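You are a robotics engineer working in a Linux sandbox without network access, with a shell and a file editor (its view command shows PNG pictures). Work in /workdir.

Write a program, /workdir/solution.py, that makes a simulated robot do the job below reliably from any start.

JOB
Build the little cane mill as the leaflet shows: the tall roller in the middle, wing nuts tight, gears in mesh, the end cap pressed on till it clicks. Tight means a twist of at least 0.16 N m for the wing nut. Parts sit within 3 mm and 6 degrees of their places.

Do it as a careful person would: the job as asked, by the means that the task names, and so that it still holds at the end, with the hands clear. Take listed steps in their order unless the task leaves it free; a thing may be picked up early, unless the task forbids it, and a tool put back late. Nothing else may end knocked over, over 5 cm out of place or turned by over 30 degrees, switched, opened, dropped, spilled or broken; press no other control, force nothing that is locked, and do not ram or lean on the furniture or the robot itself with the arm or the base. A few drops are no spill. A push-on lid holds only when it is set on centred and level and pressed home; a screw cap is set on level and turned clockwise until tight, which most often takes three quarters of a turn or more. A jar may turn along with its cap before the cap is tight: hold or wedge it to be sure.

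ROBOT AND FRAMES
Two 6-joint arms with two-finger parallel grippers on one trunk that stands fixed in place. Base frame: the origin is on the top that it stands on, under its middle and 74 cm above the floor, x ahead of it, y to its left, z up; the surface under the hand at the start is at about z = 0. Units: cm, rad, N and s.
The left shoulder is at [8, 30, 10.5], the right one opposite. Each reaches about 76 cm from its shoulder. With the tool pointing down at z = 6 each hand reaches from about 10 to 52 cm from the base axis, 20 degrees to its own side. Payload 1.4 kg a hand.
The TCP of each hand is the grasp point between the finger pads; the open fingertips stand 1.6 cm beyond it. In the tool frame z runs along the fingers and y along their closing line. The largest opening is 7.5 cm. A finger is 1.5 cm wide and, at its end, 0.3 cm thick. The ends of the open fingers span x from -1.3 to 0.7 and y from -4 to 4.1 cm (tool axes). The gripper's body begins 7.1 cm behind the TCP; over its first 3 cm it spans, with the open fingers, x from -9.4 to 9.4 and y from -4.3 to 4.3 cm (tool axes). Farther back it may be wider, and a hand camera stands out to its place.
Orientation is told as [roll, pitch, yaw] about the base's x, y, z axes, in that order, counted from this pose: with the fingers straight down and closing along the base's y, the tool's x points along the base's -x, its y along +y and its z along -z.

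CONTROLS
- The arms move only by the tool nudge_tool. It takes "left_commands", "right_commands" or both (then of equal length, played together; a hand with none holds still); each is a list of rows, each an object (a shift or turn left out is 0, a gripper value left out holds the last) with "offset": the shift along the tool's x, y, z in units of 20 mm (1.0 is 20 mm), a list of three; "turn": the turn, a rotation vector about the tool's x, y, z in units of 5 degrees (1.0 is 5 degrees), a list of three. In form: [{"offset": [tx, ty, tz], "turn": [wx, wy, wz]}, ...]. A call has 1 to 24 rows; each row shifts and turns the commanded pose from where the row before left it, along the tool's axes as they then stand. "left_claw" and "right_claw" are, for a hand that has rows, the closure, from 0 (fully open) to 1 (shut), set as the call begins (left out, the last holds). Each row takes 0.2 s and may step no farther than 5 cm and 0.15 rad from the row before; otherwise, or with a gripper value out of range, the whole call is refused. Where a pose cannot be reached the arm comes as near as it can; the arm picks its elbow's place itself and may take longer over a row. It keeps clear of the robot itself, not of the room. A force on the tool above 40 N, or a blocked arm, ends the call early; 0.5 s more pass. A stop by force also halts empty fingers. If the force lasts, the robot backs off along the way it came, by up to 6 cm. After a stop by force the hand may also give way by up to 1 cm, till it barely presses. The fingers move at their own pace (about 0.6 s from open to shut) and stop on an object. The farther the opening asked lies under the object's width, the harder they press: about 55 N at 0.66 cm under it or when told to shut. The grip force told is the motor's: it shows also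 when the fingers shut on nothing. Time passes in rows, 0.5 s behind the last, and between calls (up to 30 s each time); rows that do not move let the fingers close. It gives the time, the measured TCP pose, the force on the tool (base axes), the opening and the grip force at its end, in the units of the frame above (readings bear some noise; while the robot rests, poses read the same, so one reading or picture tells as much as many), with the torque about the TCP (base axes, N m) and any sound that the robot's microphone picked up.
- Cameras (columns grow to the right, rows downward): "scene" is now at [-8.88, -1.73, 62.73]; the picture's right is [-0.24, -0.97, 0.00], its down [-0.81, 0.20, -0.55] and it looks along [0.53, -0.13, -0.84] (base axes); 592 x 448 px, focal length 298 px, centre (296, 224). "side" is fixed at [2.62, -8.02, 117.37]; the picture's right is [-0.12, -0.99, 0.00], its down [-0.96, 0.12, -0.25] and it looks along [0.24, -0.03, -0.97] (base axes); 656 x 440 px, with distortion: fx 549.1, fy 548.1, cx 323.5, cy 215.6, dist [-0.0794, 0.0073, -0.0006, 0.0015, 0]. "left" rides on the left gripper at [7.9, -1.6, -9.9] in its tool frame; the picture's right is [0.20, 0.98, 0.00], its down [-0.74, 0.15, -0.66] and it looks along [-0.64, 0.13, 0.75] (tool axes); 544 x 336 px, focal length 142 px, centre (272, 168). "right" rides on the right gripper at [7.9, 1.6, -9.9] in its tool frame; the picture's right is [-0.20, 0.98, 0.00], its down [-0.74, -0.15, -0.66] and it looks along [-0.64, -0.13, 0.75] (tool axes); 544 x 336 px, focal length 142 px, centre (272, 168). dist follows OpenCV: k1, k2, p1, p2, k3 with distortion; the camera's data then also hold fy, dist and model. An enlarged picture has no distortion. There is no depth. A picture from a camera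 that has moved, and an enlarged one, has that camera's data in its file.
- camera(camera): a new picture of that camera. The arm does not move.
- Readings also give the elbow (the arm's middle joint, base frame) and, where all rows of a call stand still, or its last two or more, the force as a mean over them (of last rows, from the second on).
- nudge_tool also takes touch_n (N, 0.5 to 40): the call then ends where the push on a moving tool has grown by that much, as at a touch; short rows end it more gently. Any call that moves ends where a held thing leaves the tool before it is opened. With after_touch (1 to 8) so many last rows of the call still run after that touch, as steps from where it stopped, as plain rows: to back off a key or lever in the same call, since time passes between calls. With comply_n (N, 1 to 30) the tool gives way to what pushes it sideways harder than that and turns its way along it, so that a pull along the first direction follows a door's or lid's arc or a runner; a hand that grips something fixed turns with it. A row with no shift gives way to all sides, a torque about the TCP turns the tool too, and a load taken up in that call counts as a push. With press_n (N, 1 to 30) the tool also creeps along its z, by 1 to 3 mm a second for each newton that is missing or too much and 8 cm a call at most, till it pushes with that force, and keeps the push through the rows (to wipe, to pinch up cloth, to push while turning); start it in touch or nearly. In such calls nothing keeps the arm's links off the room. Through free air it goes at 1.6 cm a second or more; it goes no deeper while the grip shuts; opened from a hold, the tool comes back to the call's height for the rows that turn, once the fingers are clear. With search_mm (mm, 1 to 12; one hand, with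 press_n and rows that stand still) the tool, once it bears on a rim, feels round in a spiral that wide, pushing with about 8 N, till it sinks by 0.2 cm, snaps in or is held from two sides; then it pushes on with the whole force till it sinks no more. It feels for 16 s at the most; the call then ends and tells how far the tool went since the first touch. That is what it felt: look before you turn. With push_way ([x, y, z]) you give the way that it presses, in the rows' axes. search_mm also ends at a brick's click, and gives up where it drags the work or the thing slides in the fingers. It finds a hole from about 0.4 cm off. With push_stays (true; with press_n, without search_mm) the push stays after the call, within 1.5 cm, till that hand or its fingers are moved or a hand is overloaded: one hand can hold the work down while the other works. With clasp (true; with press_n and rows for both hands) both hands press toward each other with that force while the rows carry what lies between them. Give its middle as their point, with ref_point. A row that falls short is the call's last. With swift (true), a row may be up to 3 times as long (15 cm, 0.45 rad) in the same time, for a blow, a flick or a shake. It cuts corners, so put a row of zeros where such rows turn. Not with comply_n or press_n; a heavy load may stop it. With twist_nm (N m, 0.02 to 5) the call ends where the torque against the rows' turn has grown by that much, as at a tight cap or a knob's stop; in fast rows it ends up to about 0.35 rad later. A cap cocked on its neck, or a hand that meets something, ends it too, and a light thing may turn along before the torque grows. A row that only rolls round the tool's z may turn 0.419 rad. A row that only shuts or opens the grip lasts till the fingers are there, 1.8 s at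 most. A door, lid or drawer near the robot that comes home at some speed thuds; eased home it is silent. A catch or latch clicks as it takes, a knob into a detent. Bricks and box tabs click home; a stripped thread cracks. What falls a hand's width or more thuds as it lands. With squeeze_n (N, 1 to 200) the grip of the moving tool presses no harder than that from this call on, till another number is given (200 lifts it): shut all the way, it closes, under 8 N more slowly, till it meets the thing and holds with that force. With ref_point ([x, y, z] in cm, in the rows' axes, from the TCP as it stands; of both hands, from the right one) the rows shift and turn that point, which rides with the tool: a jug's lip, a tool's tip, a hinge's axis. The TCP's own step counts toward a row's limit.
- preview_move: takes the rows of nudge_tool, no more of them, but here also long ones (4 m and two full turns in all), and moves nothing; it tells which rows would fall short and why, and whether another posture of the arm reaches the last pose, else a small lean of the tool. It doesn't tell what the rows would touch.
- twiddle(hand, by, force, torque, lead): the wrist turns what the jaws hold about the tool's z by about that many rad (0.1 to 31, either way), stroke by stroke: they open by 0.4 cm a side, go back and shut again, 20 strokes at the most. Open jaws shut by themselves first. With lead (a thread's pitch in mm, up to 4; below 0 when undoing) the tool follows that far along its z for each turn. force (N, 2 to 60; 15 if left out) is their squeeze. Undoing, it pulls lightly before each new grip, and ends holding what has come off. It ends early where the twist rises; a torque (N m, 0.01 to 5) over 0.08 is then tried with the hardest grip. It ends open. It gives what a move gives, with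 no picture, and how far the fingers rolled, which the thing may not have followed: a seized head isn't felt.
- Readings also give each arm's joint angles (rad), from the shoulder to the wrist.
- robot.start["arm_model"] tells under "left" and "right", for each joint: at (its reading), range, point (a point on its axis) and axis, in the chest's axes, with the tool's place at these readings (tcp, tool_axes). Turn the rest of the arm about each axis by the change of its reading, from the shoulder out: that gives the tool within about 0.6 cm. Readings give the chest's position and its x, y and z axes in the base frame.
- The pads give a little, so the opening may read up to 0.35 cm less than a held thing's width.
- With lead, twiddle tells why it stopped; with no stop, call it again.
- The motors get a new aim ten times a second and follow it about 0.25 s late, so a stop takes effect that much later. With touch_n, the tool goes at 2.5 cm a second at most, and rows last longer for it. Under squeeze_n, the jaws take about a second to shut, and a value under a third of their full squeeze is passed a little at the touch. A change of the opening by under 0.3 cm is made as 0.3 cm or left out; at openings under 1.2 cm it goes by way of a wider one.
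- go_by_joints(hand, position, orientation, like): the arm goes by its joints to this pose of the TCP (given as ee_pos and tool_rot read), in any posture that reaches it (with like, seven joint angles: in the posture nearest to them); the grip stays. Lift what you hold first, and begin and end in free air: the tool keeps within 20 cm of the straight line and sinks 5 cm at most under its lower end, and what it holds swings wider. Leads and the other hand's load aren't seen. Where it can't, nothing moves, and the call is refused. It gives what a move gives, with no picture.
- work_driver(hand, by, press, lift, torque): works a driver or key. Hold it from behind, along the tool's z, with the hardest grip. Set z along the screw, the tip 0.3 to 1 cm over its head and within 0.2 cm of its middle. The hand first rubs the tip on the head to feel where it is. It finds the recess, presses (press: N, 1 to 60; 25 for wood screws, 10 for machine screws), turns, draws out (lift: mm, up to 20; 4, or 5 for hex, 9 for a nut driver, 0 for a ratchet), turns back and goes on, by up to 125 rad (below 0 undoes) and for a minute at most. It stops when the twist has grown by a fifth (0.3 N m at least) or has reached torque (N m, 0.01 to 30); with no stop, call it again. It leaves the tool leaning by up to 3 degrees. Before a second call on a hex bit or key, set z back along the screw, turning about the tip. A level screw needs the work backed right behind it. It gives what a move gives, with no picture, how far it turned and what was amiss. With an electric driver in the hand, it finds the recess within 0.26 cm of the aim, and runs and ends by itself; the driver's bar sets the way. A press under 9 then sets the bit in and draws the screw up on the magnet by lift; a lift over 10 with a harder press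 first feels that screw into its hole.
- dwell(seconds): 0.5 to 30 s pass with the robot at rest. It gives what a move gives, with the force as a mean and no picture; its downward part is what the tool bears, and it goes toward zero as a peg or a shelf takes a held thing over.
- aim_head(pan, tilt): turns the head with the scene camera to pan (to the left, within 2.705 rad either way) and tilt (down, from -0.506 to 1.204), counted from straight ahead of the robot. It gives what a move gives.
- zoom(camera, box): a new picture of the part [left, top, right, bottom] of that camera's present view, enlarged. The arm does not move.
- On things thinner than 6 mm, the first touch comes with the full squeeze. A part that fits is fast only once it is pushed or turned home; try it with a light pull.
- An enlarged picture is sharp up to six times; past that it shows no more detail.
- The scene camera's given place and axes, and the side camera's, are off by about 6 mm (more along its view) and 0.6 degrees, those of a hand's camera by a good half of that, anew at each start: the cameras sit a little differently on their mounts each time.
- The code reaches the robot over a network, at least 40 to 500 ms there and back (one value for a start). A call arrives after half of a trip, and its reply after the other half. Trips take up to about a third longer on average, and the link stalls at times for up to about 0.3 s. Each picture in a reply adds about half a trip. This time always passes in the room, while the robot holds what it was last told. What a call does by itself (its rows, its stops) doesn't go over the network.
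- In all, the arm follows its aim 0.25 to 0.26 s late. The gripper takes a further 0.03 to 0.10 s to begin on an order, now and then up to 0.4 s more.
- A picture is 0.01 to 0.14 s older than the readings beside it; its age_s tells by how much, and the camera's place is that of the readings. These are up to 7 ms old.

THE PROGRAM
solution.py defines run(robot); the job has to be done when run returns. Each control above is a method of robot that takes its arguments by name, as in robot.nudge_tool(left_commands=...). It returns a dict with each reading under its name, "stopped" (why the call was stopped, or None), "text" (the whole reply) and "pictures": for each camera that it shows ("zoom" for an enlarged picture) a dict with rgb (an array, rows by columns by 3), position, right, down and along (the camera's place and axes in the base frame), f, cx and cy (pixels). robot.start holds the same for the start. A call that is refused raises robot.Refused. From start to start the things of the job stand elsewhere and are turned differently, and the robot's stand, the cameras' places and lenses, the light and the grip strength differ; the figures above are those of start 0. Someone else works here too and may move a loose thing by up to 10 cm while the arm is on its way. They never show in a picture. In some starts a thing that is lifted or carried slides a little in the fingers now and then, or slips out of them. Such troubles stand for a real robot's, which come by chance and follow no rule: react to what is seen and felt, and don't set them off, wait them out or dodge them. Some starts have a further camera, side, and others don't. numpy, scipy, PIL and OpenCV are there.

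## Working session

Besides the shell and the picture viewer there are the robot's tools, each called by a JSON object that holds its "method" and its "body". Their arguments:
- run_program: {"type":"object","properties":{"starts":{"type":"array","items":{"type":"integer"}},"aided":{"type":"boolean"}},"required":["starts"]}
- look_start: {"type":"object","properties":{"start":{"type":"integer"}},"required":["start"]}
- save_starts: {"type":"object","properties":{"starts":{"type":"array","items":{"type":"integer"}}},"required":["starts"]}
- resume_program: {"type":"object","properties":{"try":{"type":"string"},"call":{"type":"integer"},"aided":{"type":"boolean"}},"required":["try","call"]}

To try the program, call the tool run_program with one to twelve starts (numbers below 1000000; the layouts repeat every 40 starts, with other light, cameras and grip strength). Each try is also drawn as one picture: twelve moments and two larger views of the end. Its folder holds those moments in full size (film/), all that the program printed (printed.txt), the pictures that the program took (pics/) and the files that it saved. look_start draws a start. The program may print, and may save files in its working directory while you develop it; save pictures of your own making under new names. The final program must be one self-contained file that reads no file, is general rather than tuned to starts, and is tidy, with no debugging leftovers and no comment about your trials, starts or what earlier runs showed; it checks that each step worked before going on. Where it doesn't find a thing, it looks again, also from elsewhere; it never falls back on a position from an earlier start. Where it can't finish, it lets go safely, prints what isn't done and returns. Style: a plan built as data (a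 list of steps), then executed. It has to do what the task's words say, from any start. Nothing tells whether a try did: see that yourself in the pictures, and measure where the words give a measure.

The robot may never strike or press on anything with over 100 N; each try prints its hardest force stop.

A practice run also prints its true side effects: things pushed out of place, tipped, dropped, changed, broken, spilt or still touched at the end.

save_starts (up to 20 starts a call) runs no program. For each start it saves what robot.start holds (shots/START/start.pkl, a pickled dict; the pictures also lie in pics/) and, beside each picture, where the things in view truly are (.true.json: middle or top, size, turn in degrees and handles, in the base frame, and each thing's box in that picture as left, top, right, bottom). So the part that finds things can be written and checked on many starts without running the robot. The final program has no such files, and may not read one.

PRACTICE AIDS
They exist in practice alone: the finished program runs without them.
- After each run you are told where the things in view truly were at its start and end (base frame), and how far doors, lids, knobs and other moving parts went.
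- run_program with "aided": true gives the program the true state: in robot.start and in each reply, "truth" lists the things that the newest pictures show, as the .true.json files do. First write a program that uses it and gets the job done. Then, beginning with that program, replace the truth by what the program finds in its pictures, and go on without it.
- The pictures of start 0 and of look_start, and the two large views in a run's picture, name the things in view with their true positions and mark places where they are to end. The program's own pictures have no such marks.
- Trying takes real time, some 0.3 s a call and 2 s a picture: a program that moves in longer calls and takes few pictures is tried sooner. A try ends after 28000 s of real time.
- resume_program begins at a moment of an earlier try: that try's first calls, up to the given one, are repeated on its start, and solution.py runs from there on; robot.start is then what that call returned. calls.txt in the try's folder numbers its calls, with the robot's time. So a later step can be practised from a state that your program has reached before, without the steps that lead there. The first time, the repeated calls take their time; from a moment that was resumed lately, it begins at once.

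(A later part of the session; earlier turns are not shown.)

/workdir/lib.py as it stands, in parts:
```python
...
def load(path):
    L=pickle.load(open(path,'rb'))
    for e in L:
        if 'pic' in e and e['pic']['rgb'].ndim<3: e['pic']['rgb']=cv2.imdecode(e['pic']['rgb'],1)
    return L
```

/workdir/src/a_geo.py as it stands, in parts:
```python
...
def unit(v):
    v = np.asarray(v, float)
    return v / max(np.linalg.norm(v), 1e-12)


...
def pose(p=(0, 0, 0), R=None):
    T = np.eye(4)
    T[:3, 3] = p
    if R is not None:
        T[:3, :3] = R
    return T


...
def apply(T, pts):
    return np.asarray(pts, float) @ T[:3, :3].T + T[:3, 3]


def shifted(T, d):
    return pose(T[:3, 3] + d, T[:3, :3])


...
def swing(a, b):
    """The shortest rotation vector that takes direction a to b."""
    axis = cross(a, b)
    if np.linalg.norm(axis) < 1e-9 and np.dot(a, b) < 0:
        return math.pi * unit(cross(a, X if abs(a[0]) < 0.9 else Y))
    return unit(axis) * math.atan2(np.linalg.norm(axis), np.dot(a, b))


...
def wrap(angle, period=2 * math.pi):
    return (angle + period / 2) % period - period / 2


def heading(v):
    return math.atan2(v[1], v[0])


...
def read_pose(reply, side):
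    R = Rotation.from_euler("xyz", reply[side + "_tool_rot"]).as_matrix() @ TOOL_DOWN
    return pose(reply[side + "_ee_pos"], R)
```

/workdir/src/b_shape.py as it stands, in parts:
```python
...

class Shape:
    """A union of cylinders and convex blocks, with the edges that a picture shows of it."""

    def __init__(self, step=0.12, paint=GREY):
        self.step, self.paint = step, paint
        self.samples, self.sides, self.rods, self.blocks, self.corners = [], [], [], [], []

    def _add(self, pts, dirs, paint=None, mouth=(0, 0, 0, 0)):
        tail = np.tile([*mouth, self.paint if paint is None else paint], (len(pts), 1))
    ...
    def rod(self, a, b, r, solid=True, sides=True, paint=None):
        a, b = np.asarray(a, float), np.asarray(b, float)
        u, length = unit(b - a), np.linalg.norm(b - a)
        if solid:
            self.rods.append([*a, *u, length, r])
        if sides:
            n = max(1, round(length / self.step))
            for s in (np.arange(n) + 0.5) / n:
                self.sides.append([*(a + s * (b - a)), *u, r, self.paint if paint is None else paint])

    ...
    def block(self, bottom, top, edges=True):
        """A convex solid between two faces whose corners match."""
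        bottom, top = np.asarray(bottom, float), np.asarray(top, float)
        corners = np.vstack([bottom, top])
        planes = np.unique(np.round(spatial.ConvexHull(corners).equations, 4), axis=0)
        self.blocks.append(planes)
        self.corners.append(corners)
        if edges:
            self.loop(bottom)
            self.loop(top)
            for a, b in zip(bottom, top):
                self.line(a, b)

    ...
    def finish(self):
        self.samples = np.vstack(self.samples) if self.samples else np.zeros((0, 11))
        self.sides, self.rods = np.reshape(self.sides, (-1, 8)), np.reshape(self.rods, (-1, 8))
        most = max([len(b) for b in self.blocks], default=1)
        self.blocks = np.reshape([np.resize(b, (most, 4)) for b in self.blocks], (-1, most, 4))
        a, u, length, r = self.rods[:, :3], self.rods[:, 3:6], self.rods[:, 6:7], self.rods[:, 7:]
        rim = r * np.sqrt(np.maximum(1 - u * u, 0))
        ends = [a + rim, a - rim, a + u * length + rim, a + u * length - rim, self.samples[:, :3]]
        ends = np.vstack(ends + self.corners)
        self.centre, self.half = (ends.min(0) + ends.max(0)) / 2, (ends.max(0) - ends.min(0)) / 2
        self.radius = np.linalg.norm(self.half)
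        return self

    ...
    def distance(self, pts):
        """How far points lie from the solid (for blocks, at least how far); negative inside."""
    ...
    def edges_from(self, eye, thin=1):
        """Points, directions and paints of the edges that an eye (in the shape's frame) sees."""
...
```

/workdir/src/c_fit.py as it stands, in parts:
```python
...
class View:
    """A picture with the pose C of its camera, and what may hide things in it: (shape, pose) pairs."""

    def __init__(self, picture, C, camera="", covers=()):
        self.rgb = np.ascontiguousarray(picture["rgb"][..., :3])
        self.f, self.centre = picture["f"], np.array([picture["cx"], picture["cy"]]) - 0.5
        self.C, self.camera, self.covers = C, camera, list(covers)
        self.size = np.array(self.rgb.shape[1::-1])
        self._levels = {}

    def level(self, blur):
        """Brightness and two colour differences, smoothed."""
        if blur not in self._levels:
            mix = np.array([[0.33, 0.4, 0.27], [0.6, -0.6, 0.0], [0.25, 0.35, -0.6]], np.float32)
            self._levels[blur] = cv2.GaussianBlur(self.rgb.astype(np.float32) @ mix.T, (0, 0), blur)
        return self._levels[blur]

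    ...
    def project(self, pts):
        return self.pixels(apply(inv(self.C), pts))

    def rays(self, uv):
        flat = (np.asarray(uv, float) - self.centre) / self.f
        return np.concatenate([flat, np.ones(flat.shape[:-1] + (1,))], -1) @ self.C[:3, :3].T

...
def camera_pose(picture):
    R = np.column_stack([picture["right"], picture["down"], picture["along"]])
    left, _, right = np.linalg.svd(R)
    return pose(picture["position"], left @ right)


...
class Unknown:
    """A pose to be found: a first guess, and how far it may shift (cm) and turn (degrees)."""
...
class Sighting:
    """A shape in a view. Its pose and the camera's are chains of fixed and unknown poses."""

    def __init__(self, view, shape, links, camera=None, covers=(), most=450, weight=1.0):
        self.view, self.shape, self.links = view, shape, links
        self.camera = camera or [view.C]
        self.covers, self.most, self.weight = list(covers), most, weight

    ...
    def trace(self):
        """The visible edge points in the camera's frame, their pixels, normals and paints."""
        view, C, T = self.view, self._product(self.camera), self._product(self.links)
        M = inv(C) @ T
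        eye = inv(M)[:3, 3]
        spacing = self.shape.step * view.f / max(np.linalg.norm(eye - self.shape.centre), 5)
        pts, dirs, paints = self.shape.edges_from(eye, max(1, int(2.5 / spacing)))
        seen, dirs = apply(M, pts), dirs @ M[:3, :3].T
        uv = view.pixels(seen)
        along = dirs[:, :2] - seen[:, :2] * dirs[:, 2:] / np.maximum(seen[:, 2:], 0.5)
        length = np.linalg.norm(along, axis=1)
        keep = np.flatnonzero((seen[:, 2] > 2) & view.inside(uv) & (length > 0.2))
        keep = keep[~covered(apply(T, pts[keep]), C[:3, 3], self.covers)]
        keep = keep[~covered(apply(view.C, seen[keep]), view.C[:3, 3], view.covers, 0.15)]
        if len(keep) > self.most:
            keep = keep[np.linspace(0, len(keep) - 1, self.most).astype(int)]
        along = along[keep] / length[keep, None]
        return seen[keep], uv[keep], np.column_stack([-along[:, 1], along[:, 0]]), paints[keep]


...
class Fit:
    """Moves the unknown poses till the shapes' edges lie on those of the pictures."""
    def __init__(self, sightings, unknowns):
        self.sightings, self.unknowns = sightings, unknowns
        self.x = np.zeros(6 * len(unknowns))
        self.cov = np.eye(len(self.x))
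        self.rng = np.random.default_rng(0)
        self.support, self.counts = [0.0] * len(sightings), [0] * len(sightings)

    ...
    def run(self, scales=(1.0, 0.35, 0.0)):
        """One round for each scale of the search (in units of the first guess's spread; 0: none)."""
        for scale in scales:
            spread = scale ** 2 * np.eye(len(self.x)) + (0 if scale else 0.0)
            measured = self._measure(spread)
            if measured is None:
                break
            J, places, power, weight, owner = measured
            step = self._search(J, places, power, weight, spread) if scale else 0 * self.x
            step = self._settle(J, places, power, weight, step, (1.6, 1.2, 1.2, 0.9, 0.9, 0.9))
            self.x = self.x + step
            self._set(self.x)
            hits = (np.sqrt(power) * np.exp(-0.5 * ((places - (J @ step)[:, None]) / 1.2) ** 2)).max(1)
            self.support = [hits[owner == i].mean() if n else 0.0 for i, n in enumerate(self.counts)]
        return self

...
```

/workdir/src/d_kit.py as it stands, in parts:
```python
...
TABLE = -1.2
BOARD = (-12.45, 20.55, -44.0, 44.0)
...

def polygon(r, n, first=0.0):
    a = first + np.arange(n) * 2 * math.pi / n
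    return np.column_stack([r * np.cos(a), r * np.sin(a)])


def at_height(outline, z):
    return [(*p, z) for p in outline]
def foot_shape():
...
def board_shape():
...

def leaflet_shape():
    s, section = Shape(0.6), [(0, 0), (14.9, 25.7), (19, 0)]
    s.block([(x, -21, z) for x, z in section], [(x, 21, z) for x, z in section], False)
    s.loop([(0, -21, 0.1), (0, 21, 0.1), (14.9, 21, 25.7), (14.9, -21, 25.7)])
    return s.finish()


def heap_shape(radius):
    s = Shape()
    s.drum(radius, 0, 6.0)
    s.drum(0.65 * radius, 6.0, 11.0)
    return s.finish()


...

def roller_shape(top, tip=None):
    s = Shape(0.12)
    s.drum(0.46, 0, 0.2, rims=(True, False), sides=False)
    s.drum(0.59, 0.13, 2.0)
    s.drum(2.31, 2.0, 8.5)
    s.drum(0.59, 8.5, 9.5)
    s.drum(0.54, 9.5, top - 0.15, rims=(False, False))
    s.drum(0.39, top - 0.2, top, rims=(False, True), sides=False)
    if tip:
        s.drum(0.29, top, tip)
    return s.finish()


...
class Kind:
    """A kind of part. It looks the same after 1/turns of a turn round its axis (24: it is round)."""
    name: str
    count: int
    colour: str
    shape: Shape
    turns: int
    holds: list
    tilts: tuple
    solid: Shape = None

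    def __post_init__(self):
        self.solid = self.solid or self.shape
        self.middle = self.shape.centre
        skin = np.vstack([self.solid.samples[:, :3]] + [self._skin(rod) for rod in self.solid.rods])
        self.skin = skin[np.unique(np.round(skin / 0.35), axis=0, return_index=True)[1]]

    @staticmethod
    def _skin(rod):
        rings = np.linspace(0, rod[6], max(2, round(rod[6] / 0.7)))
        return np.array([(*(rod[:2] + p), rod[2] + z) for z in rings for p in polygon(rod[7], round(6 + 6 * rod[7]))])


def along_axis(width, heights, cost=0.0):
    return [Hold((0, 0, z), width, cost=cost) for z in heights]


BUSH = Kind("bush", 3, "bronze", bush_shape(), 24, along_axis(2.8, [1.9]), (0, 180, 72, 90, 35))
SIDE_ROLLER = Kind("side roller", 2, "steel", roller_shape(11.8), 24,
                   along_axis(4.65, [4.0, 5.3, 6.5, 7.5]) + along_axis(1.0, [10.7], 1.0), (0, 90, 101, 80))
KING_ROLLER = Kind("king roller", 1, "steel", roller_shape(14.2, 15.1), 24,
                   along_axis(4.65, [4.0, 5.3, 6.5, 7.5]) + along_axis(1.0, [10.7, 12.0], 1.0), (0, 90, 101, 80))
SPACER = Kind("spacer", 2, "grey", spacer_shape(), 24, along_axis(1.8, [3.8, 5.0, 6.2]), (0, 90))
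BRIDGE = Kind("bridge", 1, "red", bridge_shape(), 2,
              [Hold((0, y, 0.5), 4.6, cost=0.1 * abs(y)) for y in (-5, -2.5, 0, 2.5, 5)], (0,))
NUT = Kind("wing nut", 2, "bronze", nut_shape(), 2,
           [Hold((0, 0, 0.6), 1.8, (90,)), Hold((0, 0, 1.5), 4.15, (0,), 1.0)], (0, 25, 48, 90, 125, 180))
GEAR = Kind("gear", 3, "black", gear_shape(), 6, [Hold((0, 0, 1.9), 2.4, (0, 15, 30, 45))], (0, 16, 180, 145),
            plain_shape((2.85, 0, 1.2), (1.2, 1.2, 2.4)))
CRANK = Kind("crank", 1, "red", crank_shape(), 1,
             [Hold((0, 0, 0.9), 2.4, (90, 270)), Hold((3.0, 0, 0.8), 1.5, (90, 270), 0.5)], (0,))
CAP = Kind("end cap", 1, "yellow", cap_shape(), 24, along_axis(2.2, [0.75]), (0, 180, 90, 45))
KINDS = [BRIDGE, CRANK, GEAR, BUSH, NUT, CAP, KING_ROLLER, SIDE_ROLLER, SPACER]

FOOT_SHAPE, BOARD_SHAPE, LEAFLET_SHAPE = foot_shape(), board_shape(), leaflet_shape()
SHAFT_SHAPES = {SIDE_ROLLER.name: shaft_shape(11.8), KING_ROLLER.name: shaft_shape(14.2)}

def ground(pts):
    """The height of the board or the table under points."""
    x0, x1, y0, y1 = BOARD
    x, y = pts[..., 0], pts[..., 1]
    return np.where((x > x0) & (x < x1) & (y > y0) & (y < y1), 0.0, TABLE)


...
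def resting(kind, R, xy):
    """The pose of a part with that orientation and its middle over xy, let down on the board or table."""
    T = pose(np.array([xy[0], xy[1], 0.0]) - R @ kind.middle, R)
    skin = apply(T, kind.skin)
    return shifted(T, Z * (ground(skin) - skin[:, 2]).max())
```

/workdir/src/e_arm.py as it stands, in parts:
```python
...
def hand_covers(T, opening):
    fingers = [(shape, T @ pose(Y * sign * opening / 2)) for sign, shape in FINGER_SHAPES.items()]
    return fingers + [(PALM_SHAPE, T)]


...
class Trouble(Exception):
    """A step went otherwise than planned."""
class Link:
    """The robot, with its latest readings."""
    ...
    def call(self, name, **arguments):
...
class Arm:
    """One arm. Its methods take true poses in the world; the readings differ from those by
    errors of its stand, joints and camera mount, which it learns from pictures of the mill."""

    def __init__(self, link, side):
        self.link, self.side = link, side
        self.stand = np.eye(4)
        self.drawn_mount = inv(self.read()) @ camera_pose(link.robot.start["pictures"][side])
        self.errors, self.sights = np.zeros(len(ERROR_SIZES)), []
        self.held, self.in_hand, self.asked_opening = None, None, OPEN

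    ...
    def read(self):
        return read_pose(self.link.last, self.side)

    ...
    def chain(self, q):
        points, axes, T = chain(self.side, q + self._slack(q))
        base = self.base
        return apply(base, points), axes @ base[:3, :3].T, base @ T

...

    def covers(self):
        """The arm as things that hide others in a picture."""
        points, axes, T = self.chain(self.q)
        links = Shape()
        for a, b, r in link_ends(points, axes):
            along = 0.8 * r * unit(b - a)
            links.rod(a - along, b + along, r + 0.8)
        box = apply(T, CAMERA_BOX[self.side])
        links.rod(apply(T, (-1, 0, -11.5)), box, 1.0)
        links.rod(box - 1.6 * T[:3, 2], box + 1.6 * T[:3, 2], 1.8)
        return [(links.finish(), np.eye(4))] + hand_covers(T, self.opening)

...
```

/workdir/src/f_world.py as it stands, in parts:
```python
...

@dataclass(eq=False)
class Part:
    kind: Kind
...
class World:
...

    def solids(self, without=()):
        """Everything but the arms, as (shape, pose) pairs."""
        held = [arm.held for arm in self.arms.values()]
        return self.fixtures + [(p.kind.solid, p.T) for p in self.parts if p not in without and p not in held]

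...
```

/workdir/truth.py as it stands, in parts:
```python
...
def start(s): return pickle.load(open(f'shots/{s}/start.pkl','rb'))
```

```bash
cd /workdir && python3 - <<'E'
import re
p='src/b_shape.py'; s=open(p).read()
s=s.replace("self.samples, self.sides, self.rods, self.blocks, self.corners = [], [], [], [], []","self.samples, self.sides, self.rods, self.blocks, self.hulls = [], [], [], [], []")
s=s.replace("""            self.rods.append([*a, *u, length, r])
""","""            self.rods.append([*a, *u, length, r])
            ring = polygon(r, 16) @ rot(swing(Z, u))[:, :2].T
            self.hulls.append(np.vstack([a + ring, b + ring]))
""")
s=s.replace("self.corners.append(corners)","self.hulls.append(corners)")
s=s.replace("""        a, u, length, r = self.rods[:, :3], self.rods[:, 3:6], self.rods[:, 6:7], self.rods[:, 7:]
        rim = r * np.sqrt(np.maximum(1 - u * u, 0))
        ends = [a + rim, a - rim, a + u * length + rim, a + u * length - rim, self.samples[:, :3]]
        ends = np.vstack(ends + self.corners)
""","""        ends = np.vstack(self.hulls + [self.samples[:, :3]])
""")
s=s.replace("""class Shape:""","""def polygon(r, n, first=0.0):
    a = first + np.arange(n) * 2 * math.pi / n
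    return np.column_stack([r * np.cos(a), r * np.sin(a)])


class Shape:""")
open(p,'w').write(s)
p='src/d_kit.py'; s=open(p).read()
s=s.replace("""def polygon(r, n, first=0.0):
    a = first + np.arange(n) * 2 * math.pi / n
    return np.column_stack([r * np.cos(a), r * np.sin(a)])


""","")
s=s.replace('''def leaflet_shape():''','''def slab_shape(rim=None):
    """The board's body, or only a rim of that width round it."""
    s, (x0, x1, y0, y1) = Shape(), BOARD
    for box in [(x0, x0 + rim, y0, y1), (x1 - rim, x1, y0, y1), (x0, x1, y0, y0 + rim), (x0, x1, y1 - rim, y1)] \\
            if rim else [BOARD]:
        s.box(*box, TABLE, -0.1, False)
    return s.finish()


def leaflet_shape():''')
s=s.replace('''def roller_shape(top, tip=None):
    s = Shape(0.12)
''','''def roller_shape(top, tip=None, flutes=0):
    s = Shape(0.12)
    for at in polygon(2.31, flutes) if flutes else ():
        s.line((*at, 2.0), (*at, 8.5))
''')
s=s.replace('''    solid: Shape = None

    def __post_init__(self):
        self.solid = self.solid or self.shape
''','''    solid: Shape = None
    pattern: Shape = None

    def __post_init__(self):
        self.solid, self.pattern = self.solid or self.shape, self.pattern or self.shape
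''')
s=s.replace("along_axis(1.0, [10.7], 1.0), (0, 90, 101, 80))","along_axis(1.0, [10.7], 1.0), (0, 90, 101, 80),\n                   pattern=roller_shape(11.8, None, 12))")
s=s.replace("along_axis(1.0, [10.7, 12.0], 1.0), (0, 90, 101, 80))","along_axis(1.0, [10.7, 12.0], 1.0), (0, 90, 101, 80),\n                   pattern=roller_shape(14.2, 15.1, 12))")
s=s.replace("FOOT_SHAPE, BOARD_SHAPE, LEAFLET_SHAPE = foot_shape(), board_shape(), leaflet_shape()","FOOT_SHAPE, BOARD_SHAPE, LEAFLET_SHAPE = foot_shape(), board_shape(), leaflet_shape()\nSLAB_SHAPE, RIM_SHAPE = slab_shape(), slab_shape(0.45)")
s=s.replace("@dataclass\nclass Kind","@dataclass(eq=False)\nclass Kind")
open(p,'w').write(s)
p='src/c_fit.py'; s=open(p).read()
s=s.replace('''    def __init__(self, picture, C, camera="", covers=()):''','''    def __init__(self, picture, C, camera="", covers=(), grey=None):''')
s=s.replace('''        self._levels = {}
''','''        self.grey, self._levels = grey, {}
''')
s=s.replace('''    def rays(self, uv):''','''    def scale(self, point):
        """Pixels to the cm at a point."""
        return self.f / max(apply(inv(self.C), point)[2], 1.0)

    def rays(self, uv):''')
s=s.replace('''        pts, dirs, paints = self.shape.edges_from(eye, max(1, int(2.5 / spacing)))
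''','''        thin = max(1, int(self.pitch / spacing))
        pts, dirs, paints = self.shape.edges_from(eye, thin)
''')
s=s.replace('''        if len(keep) > self.most:''','''        self.length = length[keep].clip(0, 1).sum() * thin * self.shape.step
        if len(keep) > self.most:''')
s=s.replace("covers=(), most=450, weight=1.0):","covers=(), most=450, weight=1.0, pitch=2.5):")
s=s.replace("self.covers, self.most, self.weight = list(covers), most, weight","self.covers, self.most, self.weight, self.pitch, self.length = list(covers), most, weight, pitch, 0.0")
s=s.replace("np.eye(len(self.x)) + (0 if scale else 0.0)","np.eye(len(self.x))")
s=s.rstrip()+"\n"
open(p,'w').write(s)
E
cat > src/g_eyes.py <<'E'


# ---------------------------------------------------------------- telling the parts in pictures

HUES = {"red": (-16, 10), "bronze": (12, 41), "yellow": (43, 85)}


def ramp(x, zero, one):
    return np.clip((x - zero) / (one - zero), 0, 1)


def grey_of(rgb):
    """The colour that grey things have in a picture."""
    pixels = rgb[::3, ::3, :3].reshape(-1, 3).astype(np.float32)
    dull = pixels[np.ptp(pixels, axis=1) < 0.4 * pixels.max(1)]
    return np.maximum(np.median(dull if len(dull) else pixels, 0), 20)


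def colour_share(view, colour):
    """How much each pixel looks like that colour, from 0 to 1."""
    balanced = cv2.GaussianBlur(view.rgb.astype(np.float32), (0, 0), 0.8) / view.grey
    hue, vividness, light = cv2.split(cv2.cvtColor(balanced.astype(np.float32), cv2.COLOR_RGB2HSV))
    if colour == "black":
        return ramp(light, 0.8, 0.5) * ramp(vividness * light, 0.25, 0.15)
    hue, (low, high) = (hue + 60) % 360 - 60, HUES[colour]
    return ramp(vividness, 0.3, 0.5) * ramp(light, 0.08, 0.2) * ramp(hue, low - 4, low + 4) * ramp(hue, high + 4, high - 4)


def edge_field(view, blur):
    """At each pixel, twice the angle of the edge there, as a vector as long as the edge is clear."""
    image = view.level(max(0.7, 0.4 * blur))
    gx, gy = (cv2.Sobel(image, cv2.CV_32F, dx, 1 - dx, scale=max(1.0, 0.4 * blur) / 8) for dx in (1, 0))
    power = (gx * gx + gy * gy).sum(-1) + (2.0 + 0.025 * image[..., 0]) ** 2
    field = np.dstack([(gx * gx - gy * gy).sum(-1), (2 * gx * gy).sum(-1)]) / power[..., None]
    return cv2.GaussianBlur(field, (0, 0), blur)


def silhouette(view, solids, grow=0):
    mask = np.zeros(view.rgb.shape[:2], np.uint8)
    for shape, T in solids:
        M = inv(view.C) @ T
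        for hull in shape.hulls:
            seen = apply(M, hull)
            if seen[:, 2].max() > 1:
                corners = np.clip(view.pixels(seen), -9000, 9000).round().astype(np.int32)
                cv2.fillConvexPoly(mask, cv2.convexHull(corners), 1)
    return (cv2.dilate(mask, np.ones((2 * grow + 1,) * 2, np.uint8)) if grow else mask) > 0


def sample(image, uv):
    return cv2.remap(image.astype(np.float32, copy=False), uv.astype(np.float32), None, cv2.INTER_LINEAR)


def match(view, field, shape, T, offsets):
    """How well a shape's edges agree with an edge field at T moved by each offset, and their length."""
    sighting = Sighting(view, shape, [T], most=90, pitch=0.2 * view.scale(T[:3, 3]))
    _, uv, normals, _ = sighting.trace()
    if len(uv) < 8:
        return np.zeros(len(offsets)), 0.0
    middle = apply(T, shape.centre)
    got = sample(field, uv + (view.project(middle + offsets) - view.project(middle))[:, None])
    twice = np.column_stack([normals[:, 0] ** 2 - normals[:, 1] ** 2, 2 * normals[:, 0] * normals[:, 1]])
    return got.reshape(len(offsets), -1) @ twice.ravel().astype(np.float32) / len(uv), sighting.length


def orientations(kind):
    """The ways in which a part may lie, in steps that shift its ends by a few mm."""
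    step = min(0.5 / kind.shape.radius, 25 * DEG)

    def steps(span, size):
        return np.linspace(0, span, max(1, round(span / size)), endpoint=False)

    rolls = steps(2 * math.pi / kind.turns, min(step, 10 * DEG if kind is GEAR else 1)) if kind.turns < 24 else [0.0]
    return [rot(Z * azimuth) @ rot(Y * tilt * DEG) @ rot(Z * (roll - azimuth)) for tilt in kind.tilts
            for azimuth in steps(2 * math.pi * (tilt % 180 > 0), step / max(math.sin(tilt * DEG), 0.3))
            for roll in (rolls[:3] if kind is GEAR else rolls)]


def guesses(kind, views, point, reach, count):
    """The poses near a point at which a part's edges best agree with the views."""
    fields = [edge_field(view, 0.09 * view.scale(point)) for view in views]
    line = np.arange(-reach, reach + 0.01, 0.14)
    grid = np.stack(np.meshgrid(line, line), -1).reshape(-1, 2)
    grid = grid[np.linalg.norm(grid, axis=1) <= reach]
    grids = [grid @ view.C[:3, :2].T for view in views]
    found = []
    for R in orientations(kind):
        T = resting(kind, R, point)
        T = shifted(T, Z * (point[2] - apply(T, kind.middle)[2]) * (point[2] > 5.0))
        middle, merit = apply(T, kind.middle), 0.0
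        A, b = np.diag([0.001, 0.001, 0.03]), np.zeros(3)
        sights = []
        for view, field, offsets in zip(views, fields, grids):
            agreement, length = match(view, field, kind.pattern, T, offsets)
            if length:
                best = offsets[agreement.argmax()]
                ray = unit(middle + best - view.C[:3, 3])
                across = np.eye(3) - np.outer(ray, ray)
                A, b = A + across, b + across @ best
                merit += (agreement.max() - 0.12) * length
                sights.append((across, best, length))
        shift = np.linalg.solve(A, b)
        merit -= sum(0.1 * length * min(np.linalg.norm(across @ (shift - best)) / 0.3, 2) ** 2
                     for across, best, length in sights)
        found.append((merit, shifted(T, shift)))
    kept = []
    for _, T in sorted(found, key=lambda pair: -pair[0]):
        if len(kept) < count and all(unlikeness(kind, T, other) > 0.4 for other in kept):
            kept.append(T)
    return kept


def unlikeness(kind, A, B):
    """By how much (cm) two poses of a part differ in the room that they take."""
    return float(kind.shape.distance(apply(inv(A) @ B, kind.skin)).max())


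def evidence(kind, fit, T, others):
    """How much of the pictures a fitted part explains."""
    total = sum((support - 0.22) * s.length for support, s in zip(fit.support, fit.sightings))
    if kind.colour in HUES or kind.colour == "black":
        for view in (s.view for s in fit.sightings):
            inside = silhouette(view, [(kind.shape, T)]) & ~silhouette(view, others + view.covers)
            total += 1.5 * (colour_share(view, kind.colour)[inside] - 0.4).sum() / view.scale(T[:3, 3]) ** 2
    return total


def fit_part(kind, views, T, covers, shift=0.25, turn=None, scales=(1.0, 0.3, 0.0)):
    turn = min(8.0, 20.0 / kind.shape.radius) if turn is None else turn
    unknown = Unknown(T, shift, turn, about=apply(T, kind.middle))
    fit = Fit([Sighting(view, kind.shape, [unknown], covers=covers, most=300) for view in views], [unknown])
    return fit.run(scales), unknown.T


def identify(kinds, views, point, covers, reach=1.6):
    """The part near a point that best explains the views, with the fit and the evidence for it."""
    tried = []
    for kind in kinds:
        for T in guesses(kind, views, point, reach, 5):
            fit, T = fit_part(kind, views, T, covers)
            tried.append((evidence(kind, fit, T, covers), fit, Part(kind, T)))
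    worth, fit, part = max(tried, key=lambda entry: entry[0])
    return part, fit, worth


# ---------------------------------------------------------------- the cameras

AREA = (-24.0, 36.0, -56.0, 58.0)
SEARCHES = [([BRIDGE, CRANK], 1.2), ([GEAR], 1.2), ([KING_ROLLER, SIDE_ROLLER], 2.5), ([BUSH, NUT], 1.2), ([CAP], 0.9),
            ([SPACER], 3.7)]


class Eyes:
    def __init__(self, link, world):
        self.link, self.world, self.lenses = link, world, link.robot.start["pictures"]
        self.fixes = {camera: np.eye(4) for camera in self.lenses if camera not in world.arms}
        self.greys = {}

    def place(self, camera):
        if camera in self.fixes:
            return self.fixes[camera] @ camera_pose(self.lenses[camera])
        return self.world.arms[camera].tool @ self.world.arms[camera].mount

    def shoot(self, camera, point, height):
        """An enlarged picture that spans about so many cm from top to bottom round a point."""
        lens, C = self.lenses[camera], self.place(camera)
        size, seen = np.array(lens["rgb"].shape[1::-1]), apply(inv(C), point)
        depth = max(seen[2], 1.0)
        flat = seen[:2] / depth
        k1, k2 = lens["dist"][:2] if lens.get("dist") is not None else (0.0, 0.0)
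        middle = lens["f"] * flat * (1 + k1 * (flat @ flat) + k2 * (flat @ flat) ** 2) + (lens["cx"], lens["cy"])
        half = size / 2 * np.clip(height * lens["f"] / depth / size[1], 1 / 6, 0.98)
        middle = np.clip(middle, half, size - half)
        picture = self.link.call("zoom", camera=camera, box=[*(middle - half), *(middle + half)])["pictures"]["zoom"]
        if camera not in self.greys or height > 30:
            self.greys[camera] = grey_of(picture["rgb"])
        covers = [cover for arm in self.world.arms.values() for cover in arm.covers(camera != arm.side)]
        return View(picture, C, camera, covers, self.greys[camera])

    def shoot_fixed(self, point, height):
        return [self.shoot(camera, point, height) for camera in self.fixes]

    def covers(self, without=()):
        return self.world.solids(without) + [(SLAB_SHAPE, np.eye(4))]

    def find_mill(self):
        """Set the world frame on the mill's foot, and put the fixed cameras right by it."""
        view = self.shoot("scene", np.array([33.0, -10.0, 2.0]), 90.0)
        xy = np.stack(np.meshgrid(np.arange(10, 62, 0.25), np.arange(-55, 45, 0.25), indexing="ij"), -1)
        red = sample(colour_share(view, "red"), view.project(np.dstack([xy, 0 * xy[..., 0] + 2.7]))) > 0.5
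        red = cv2.morphologyEx(ndimage.binary_fill_holes(red).astype(np.uint8), cv2.MORPH_OPEN, np.ones((26, 26), np.uint8))
        labels, count = ndimage.label(red)
        if not count:
            raise Trouble("the mill's foot is not in sight")
        patch = xy[labels == 1 + np.bincount(labels[red > 0] - 1).argmax()]
        long_way = np.linalg.eigh(np.cov(patch.T))[1][:, 1]
        guess = pose([*patch.mean(0), -TABLE], rot(Z * wrap(heading(long_way) - math.pi / 2, math.pi)))
        for camera in list(self.fixes):
            tiles = [self.shoot(camera, apply(guess, (4, y, 2)), 47.0) for y in (36, -35, 0)]
            mill, (score, _) = max(((T, (fit.score, fit)) for T, fit in (self._fit_mill(tiles, guess, k) for k in (1, 1.7))),
                                   key=lambda entry: entry[1][0])
            self.fixes[camera] = inv(mill)
            if score < 0.28:
                del self.fixes[camera]
        if not self.fixes:
            raise Trouble("the mill's foot can't be made out")
        mills = [inv(fix) for fix in self.fixes.values()]
        mill = pose(np.mean([T[:3, 3] for T in mills], 0), rot(Z * np.mean([heading(T[:3, 0]) for T in mills])))
        mill[2, 3] = -TABLE
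        self.world.set_stand(inv(mill))

    @staticmethod
    def _fit_mill(tiles, guess, spread):
        mill = Unknown(guess, 1.0 * spread, [0.8, 0.8, 1.5 * spread])
        sightings = [Sighting(view, shape, [mill], most=400) for view in tiles for shape in (FOOT_SHAPE, BOARD_SHAPE)]
        fit = Fit(sightings, [mill]).run((1.0, 0.5, 0.2, 0.05, 0.0))
        return mill.T, fit

    def tiles(self):
        return [view for y in (37, -35, 1) for view in self.shoot_fixed(np.array([5.0, y, 2.0]), 52.0)]

    def find_bystanders(self, tiles):
        """The leaflet and the cloth, which the arms keep clear of."""
        views = self.shoot_fixed(np.array([28.0, 0.0, 10.0]), 50.0)
        fits = []
        for x in (21.0, 24.0):
            stand = Unknown(pose((x, 0, TABLE)), [2.0, 3.0, 0.05], [0.1, 0.1, 4.0])
            fit = Fit([Sighting(view, LEAFLET_SHAPE, [stand]) for view in views], [stand]).run((1.0, 0.5, 0.2, 0.05, 0.0))
            fits.append((fit.score, stand.T))
        score, T = max(fits, key=lambda pair: pair[0])
        self.world.fixtures.append((LEAFLET_SHAPE, T))
        xy = area_grid(0.5, 10.0)
        yellow = self._cue(tiles, lambda view: colour_share(view, "yellow"), xy, 2.5, [], np.minimum)
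        labels, count = ndimage.label(ndimage.binary_opening(yellow > 0.4, iterations=3))
        for label in range(1, count + 1):
            if (labels == label).sum() > 150:
                centre, radius = cv2.minEnclosingCircle(xy[labels == label].astype(np.float32))
                self.world.fixtures.append((heap_shape(radius + 0.5), pose((*centre, TABLE))))
        return score

    def _cue(self, views, paint, xy, height, known, join=np.add):
        """What the views' paint shows at that height over each place, leaving out what is known."""
        pts = np.dstack([xy, ground(xy) + height])
        total, weight = 0.0, 1e-6
        for view in views:
            uv = view.project(pts)
            seen = view.inside(uv) & (sample(silhouette(view, view.covers), uv) < 0.5)
            total = total + seen * sample(paint(view) * ~silhouette(view, known, 2), uv)
            weight = weight + seen
        return total / weight

    def _template_cue(self, views, kind, xy, known):
        """For each place, how well the best of a few poses of a part agrees with the views there."""
        fields = [edge_field(view, 0.16 * view.scale(np.zeros(3))) * ~silhouette(view, known + view.covers, 2)[..., None]
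                  for view in views]
        best, heights = np.zeros(xy.shape[:2]), np.zeros(xy.shape[:2])
        lying = [rot(Z * azimuth * DEG) @ rot(Y * 90 * DEG) for azimuth in range(0, 180, 20)]
        for i in range(0, xy.shape[0], 40):
            for j in range(0, xy.shape[1], 40):
                patch = xy[i:i + 40, j:j + 40]
                spots, centre = np.dstack([patch, ground(patch)]).reshape(-1, 3), patch.mean((0, 1))
                pairs = nearest_views(views, fields, (*centre, 2.0))
                for R in [np.eye(3)] + lying:
                    height = -(apply(pose(R=R), kind.skin - kind.middle)[:, 2]).min()
                    T = pose(np.array([*centre, height]) - R @ kind.middle, R)
                    got = [match(view, field, kind.pattern, T, spots - (*centre, 0))[0] for view, field in pairs]
                    got = np.mean(got, 0).reshape(patch.shape[:2]) if got else 0.0
                    better = got > best[i:i + 40, j:j + 40]
                    best[i:i + 40, j:j + 40][better] = got[better] if np.any(better) else 0.0
                    heights[i:i + 40, j:j + 40][better] = height
        return best, heights

    def candidates(self, views, kinds, height):
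        """Points where the views seem to show such a part that isn't known yet, the likeliest first."""
        known, kind, xy = self.world.solids() + [(RIM_SHAPE, np.eye(4))], kinds[-1], area_grid(0.3)
        if kind.colour in ("steel", "grey"):
            cue, height = self._template_cue(views, kind, xy, known)
            least = 0.12
        else:
            cue = self._cue(views, lambda view: colour_share(view, kind.colour), xy, height, known)
            cue = ndimage.gaussian_filter(cue, {"red": 4.0, "black": 1.3}.get(kind.colour, 0.7) / 0.3)
            least = {"red": 0.04, "black": 0.4}.get(kind.colour, 0.06)
        peaks = (cue == ndimage.maximum_filter(cue, 11)) & (cue > least)
        pts = np.dstack([xy, ground(xy) + height])[peaks]
        return pts[np.argsort(-cue[peaks])], np.sort(cue[peaks])[::-1]

    def survey(self, views, close_up):
        """Find the parts that aren't known yet."""
        for kinds, height in SEARCHES:
            if not self.world.missing(kinds):
                continue
            for point, cue in list(zip(*self.candidates(views, kinds, height)))[:9]:
                wanted = self.world.missing(kinds)
                if not wanted:
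                    break
                if any(part.kind.solid.distance(apply(inv(part.T), point[None]))[0] < 0.8 for part in self.world.parts):
                    continue
                size = max(kind.shape.radius for kind in wanted)
                part, fit, worth = identify(wanted, close_up(point, 2 * size + 6), point, self.covers(), 1.2 + 0.25 * size)
                say("  ", point, "cue %.2f" % cue, part.kind.name, "score %.2f worth %.1f" % (fit.score, worth), part.middle, "%.0f" % (part.tilt / DEG))
                if fit.score > 0.3:
                    self.world.parts.append(part)


def area_grid(pitch, margin=0.0):
    x0, x1, y0, y1 = AREA
    return np.stack(np.meshgrid(np.arange(x0, x1 + margin, pitch), np.arange(y0, y1, pitch), indexing="ij"), -1)


def nearest_views(views, fields, point):
    """For each camera, the view that has the point nearest to its middle, with its field."""
    best = {}
    for view, field in zip(views, fields):
        off = np.abs(view.project(np.array(point)) / view.size - 0.5).max()
        if off < best.get(view.camera, (0.55,))[0]:
            best[view.camera] = (off, view, field)
    return [entry[1:] for entry in best.values()]
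E
python3 - <<'E'
p='/workdir/src/f_world.py'; s=open(p).read()
s=s.replace('''    def solids(self''','''    def missing(self, kinds=KINDS):
        return [kind for kind in kinds if sum(p.kind is kind for p in self.parts) < kind.count]

    def set_stand(self, T):
        """Place the robot, whose own base frame has the pose T."""
        trunk = Shape()
        trunk.rod((0, 0, 0), (0, 0, 10), 6.0)
        trunk.rod((0, 0, 8), (-10, 0, 70), 4.0)
        self.stand = [(trunk.finish(), T)]
        for arm in self.arms.values():
            arm.stand = T

    def solids(self''')
open(p,'w').write(s)
p='/workdir/src/e_arm.py'; s=open(p).read()
s=s.replace('''    def covers(self):
        """The arm as things that hide others in a picture."""
        points, axes, T = self.chain(self.q)
''','''    def covers(self, whole=True):
        """The arm, or only its hand, as things that hide others in a picture."""
        points, axes, T = self.chain(self.q)
        if not whole:
            return hand_covers(T, self.opening)
''')
open(p,'w').write(s)
E
cat > fake.py <<'E'
exec(open('/workdir/lib.py').read())
def say(*a): print(*a,flush=True)
class Fake:
    """serves recorded zooms by resampling the best recorded picture"""
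    class Refused(Exception): pass
    def __init__(s,st):
        s.L=load('/workdir/runs/011_start%d/data.pkl'%st); s.truth=s.L[-1]['truth']
        full={e['cam']:e for e in s.L if e['tag']=='full'}
        s.start=dict(full['scene']['state']); s.start['pictures']={c:e['pic'] for c,e in full.items()}
        for side in('left','right'):
            C=read_pose(s.start,side)@pose((7.9,0,-9.9)); s.start['pictures'][side]=dict(position=C[:3,3],right=C[:3,0],down=C[:3,1],along=C[:3,2])
        b=[t for t in s.truth if t['name']=='bridge plate'][0]['centre']; s.mill=np.array([b[0]-15,b[1],1.2])
    def zoom(s,camera,box):
        p=s.start['pictures'][camera]; h,w=p['rgb'].shape[:2]; K=np.array([[p['f'],0,p['cx']],[0,p.get('fy',p['f']),p['cy']],[0,0,1.]]); D=np.array(p.get('dist',np.zeros(5)),float)
        a,b=cv2.undistortPoints(np.array(box,float).reshape(2,1,2),K,D)[:,0]; f=w/(b[0]-a[0]); c=np.array([w,h])/2-f*(a+b)/2
        u,v=np.meshgrid(np.arange(w)+.5,np.arange(h)+.5); n=np.dstack([(u-c[0])/f,(v-c[1])/f]); r2=(n*n).sum(-1,keepdims=True)
        uv=n*(1+D[0]*r2+D[1]*r2*r2)*[K[0,0],K[1,1]]+K[:2,2]-.5; im=cv2.remap(p['rgb'],uv.astype(np.float32),None,cv2.INTER_CUBIC)
        Z_=[e['pic'] for e in s.L[:-1] if e['cam']==camera and e['tag']!='full']
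        for q in sorted(Z_,key=lambda q:(round(q['f']/p['f']),-np.linalg.norm((np.array(q['rgb'].shape[1::-1])/2-[q['cx'],q['cy']])/q['f']-(a+b)/2))):
            uv=(n*q['f']+[q['cx']-.5,q['cy']-.5]).astype(np.float32); m=(uv>1).all(-1)&(uv<np.array(q['rgb'].shape[1::-1])-2).all(-1)
            if m.any(): src=q['rgb'] if q['f']<1.4*f else cv2.GaussianBlur(q['rgb'],(0,0),.4*q['f']/f); im[m]=cv2.remap(src,uv,None,cv2.INTER_CUBIC)[m]
        return dict(pictures=dict(zoom=dict(p,rgb=im,f=f,cx=c[0],cy=c[1],dist=None)))
NAMES={'bronze bush':'bush','side roller':'side roller','king roller':'king roller','iron gear':'gear','spacer tube':'spacer','bridge plate':'bridge','mill crank':'crank','wing nut':'wing nut','end cap':'end cap'}
def compare(parts,truth,mill,quiet=True):
    left=list(parts); out=[]
    for t in truth:
        if t['name'] not in NAMES: continue
        c=np.array(t['centre'])-mill; P=[p for p in left if p.kind.name==NAMES[t['name']]]
        p=min(P,key=lambda p:np.linalg.norm(p.middle-c)) if P else None
        if p is None or np.linalg.norm(p.middle-c)>2.5: out.append('MISS %s %s tilt %s'%(t['name'],c,t['tilt'])); continue
        left.remove(p); d=p.middle-c; dt=p.tilt/DEG-t['tilt']
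        if not quiet or np.linalg.norm(d)>.35 or abs(dt)>7: out.append('%s %s d %s tilt %s%+.0f'%(t['name'],c,d.round(2),t['tilt'],dt))
    return out+['EXTRA %s %s'%(p.kind.name,p.middle) for p in left]
E
cat > tmp/s1.py <<'E'
exec(open('fake.py').read())
for st in map(int,sys.argv[1:]):
    t0=time.time(); r=Fake(st); link=Link(r); w=World(); w.arms={s:Arm(link,s) for s in('left','right')}; e=Eyes(link,w)
    e.find_mill(); print(st,'mill',inv(w.stand[0][1])[:3,3]-r.mill,list(e.fixes),time.time()-t0)
    tiles=e.tiles(); print(e.find_bystanders(tiles),[(T[:3,3],round(heading(T[:3,0])/DEG,1),s.half) for s,T in w.fixtures[2:]],time.time()-t0)
    e.survey(tiles,e.shoot_fixed); print('\n'.join(compare(w.parts,r.truth,r.mill)),time.time()-t0)
E
python3 tmp/s1.py 44
```

```text
44 mill [ 0.239 -0.517  0.   ] ['scene', 'side'] 3.406385898590088
0.43965917103556235 [(array([21.351, -0.058, -1.15 ]), 0.3, array([ 9.5 , 21.  , 12.85])), (array([ 32.404, -37.259,  -1.2  ]), 0.0, array([13.058, 13.058,  5.5  ]))] 5.858341455459595
   [15.   0.1  1.2] cue 0.43 bridge score 0.84 worth 141.7 [14.978 -0.005  1.326] 0
   [ 11.1 -32.    1.2] cue 0.10 crank score 0.53 worth 23.5 [  8.69  -31.27    3.548] 1
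   [  5.4 -46.4   0. ] cue 0.89 gear score 0.56 worth 53.5 [  5.669 -46.423   0.66 ] 14
   [ 13.5 -46.7   0. ] cue 0.86 gear score 0.57 worth 41.1 [ 14.676 -47.305   0.024] 0
   [  8.1 -17.    1.2] cue 0.78 gear score 0.57 worth 17.4 [  9.283 -17.598   1.228] 1
   [29.4  25.3   1.11] cue 0.49 king roller score 0.47 worth 24.1 [31.011 25.398  1.21 ] 89
   [ 0.6  53.2   1.11] cue 0.32 side roller score 0.37 worth 13.2 [ 0.033 53.35   1.117] 90
   [13.8 28.9  5.9] cue 0.18 side roller score 0.50 worth 18.8 [13.884 28.953  6.125] 1
   [17.4 48.4  0. ] cue 0.81 bush score 0.51 worth 26.5 [17.628 48.826 -0.046] 179
   [-15.6   5.8   0. ] cue 0.67 wing nut score 0.58 worth 22.5 [-15.442   5.804  -0.357] 1
   [-14.1  -5.6   0. ] cue 0.63 bush score 0.48 worth 18.7 [-13.734  -5.534  -0.166] 72
   [-10.8  19.9   1.2] cue 0.56 bush score 0.58 worth 18.1 [-11.505  19.703   1.087] 1
   [ -4.2 -31.4   1.2] cue 0.52 wing nut score 0.55 worth 14.1 [ -4.098 -31.885   0.995] 1
   [ -2.1 -46.7  -0.3] cue 0.77 end cap score 0.59 worth 18.2 [ -2.102 -46.556  -0.451] 2
   [-5.7  19.9   3.75] cue 0.45 spacer score 0.60 worth 14.2 [-5.556 19.991  3.792] 0
   [-5.4  28.    3.75] cue 0.38 spacer score 0.54 worth 13.5 [-5.555 27.967  3.812] 0
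 65.75267767906189
```

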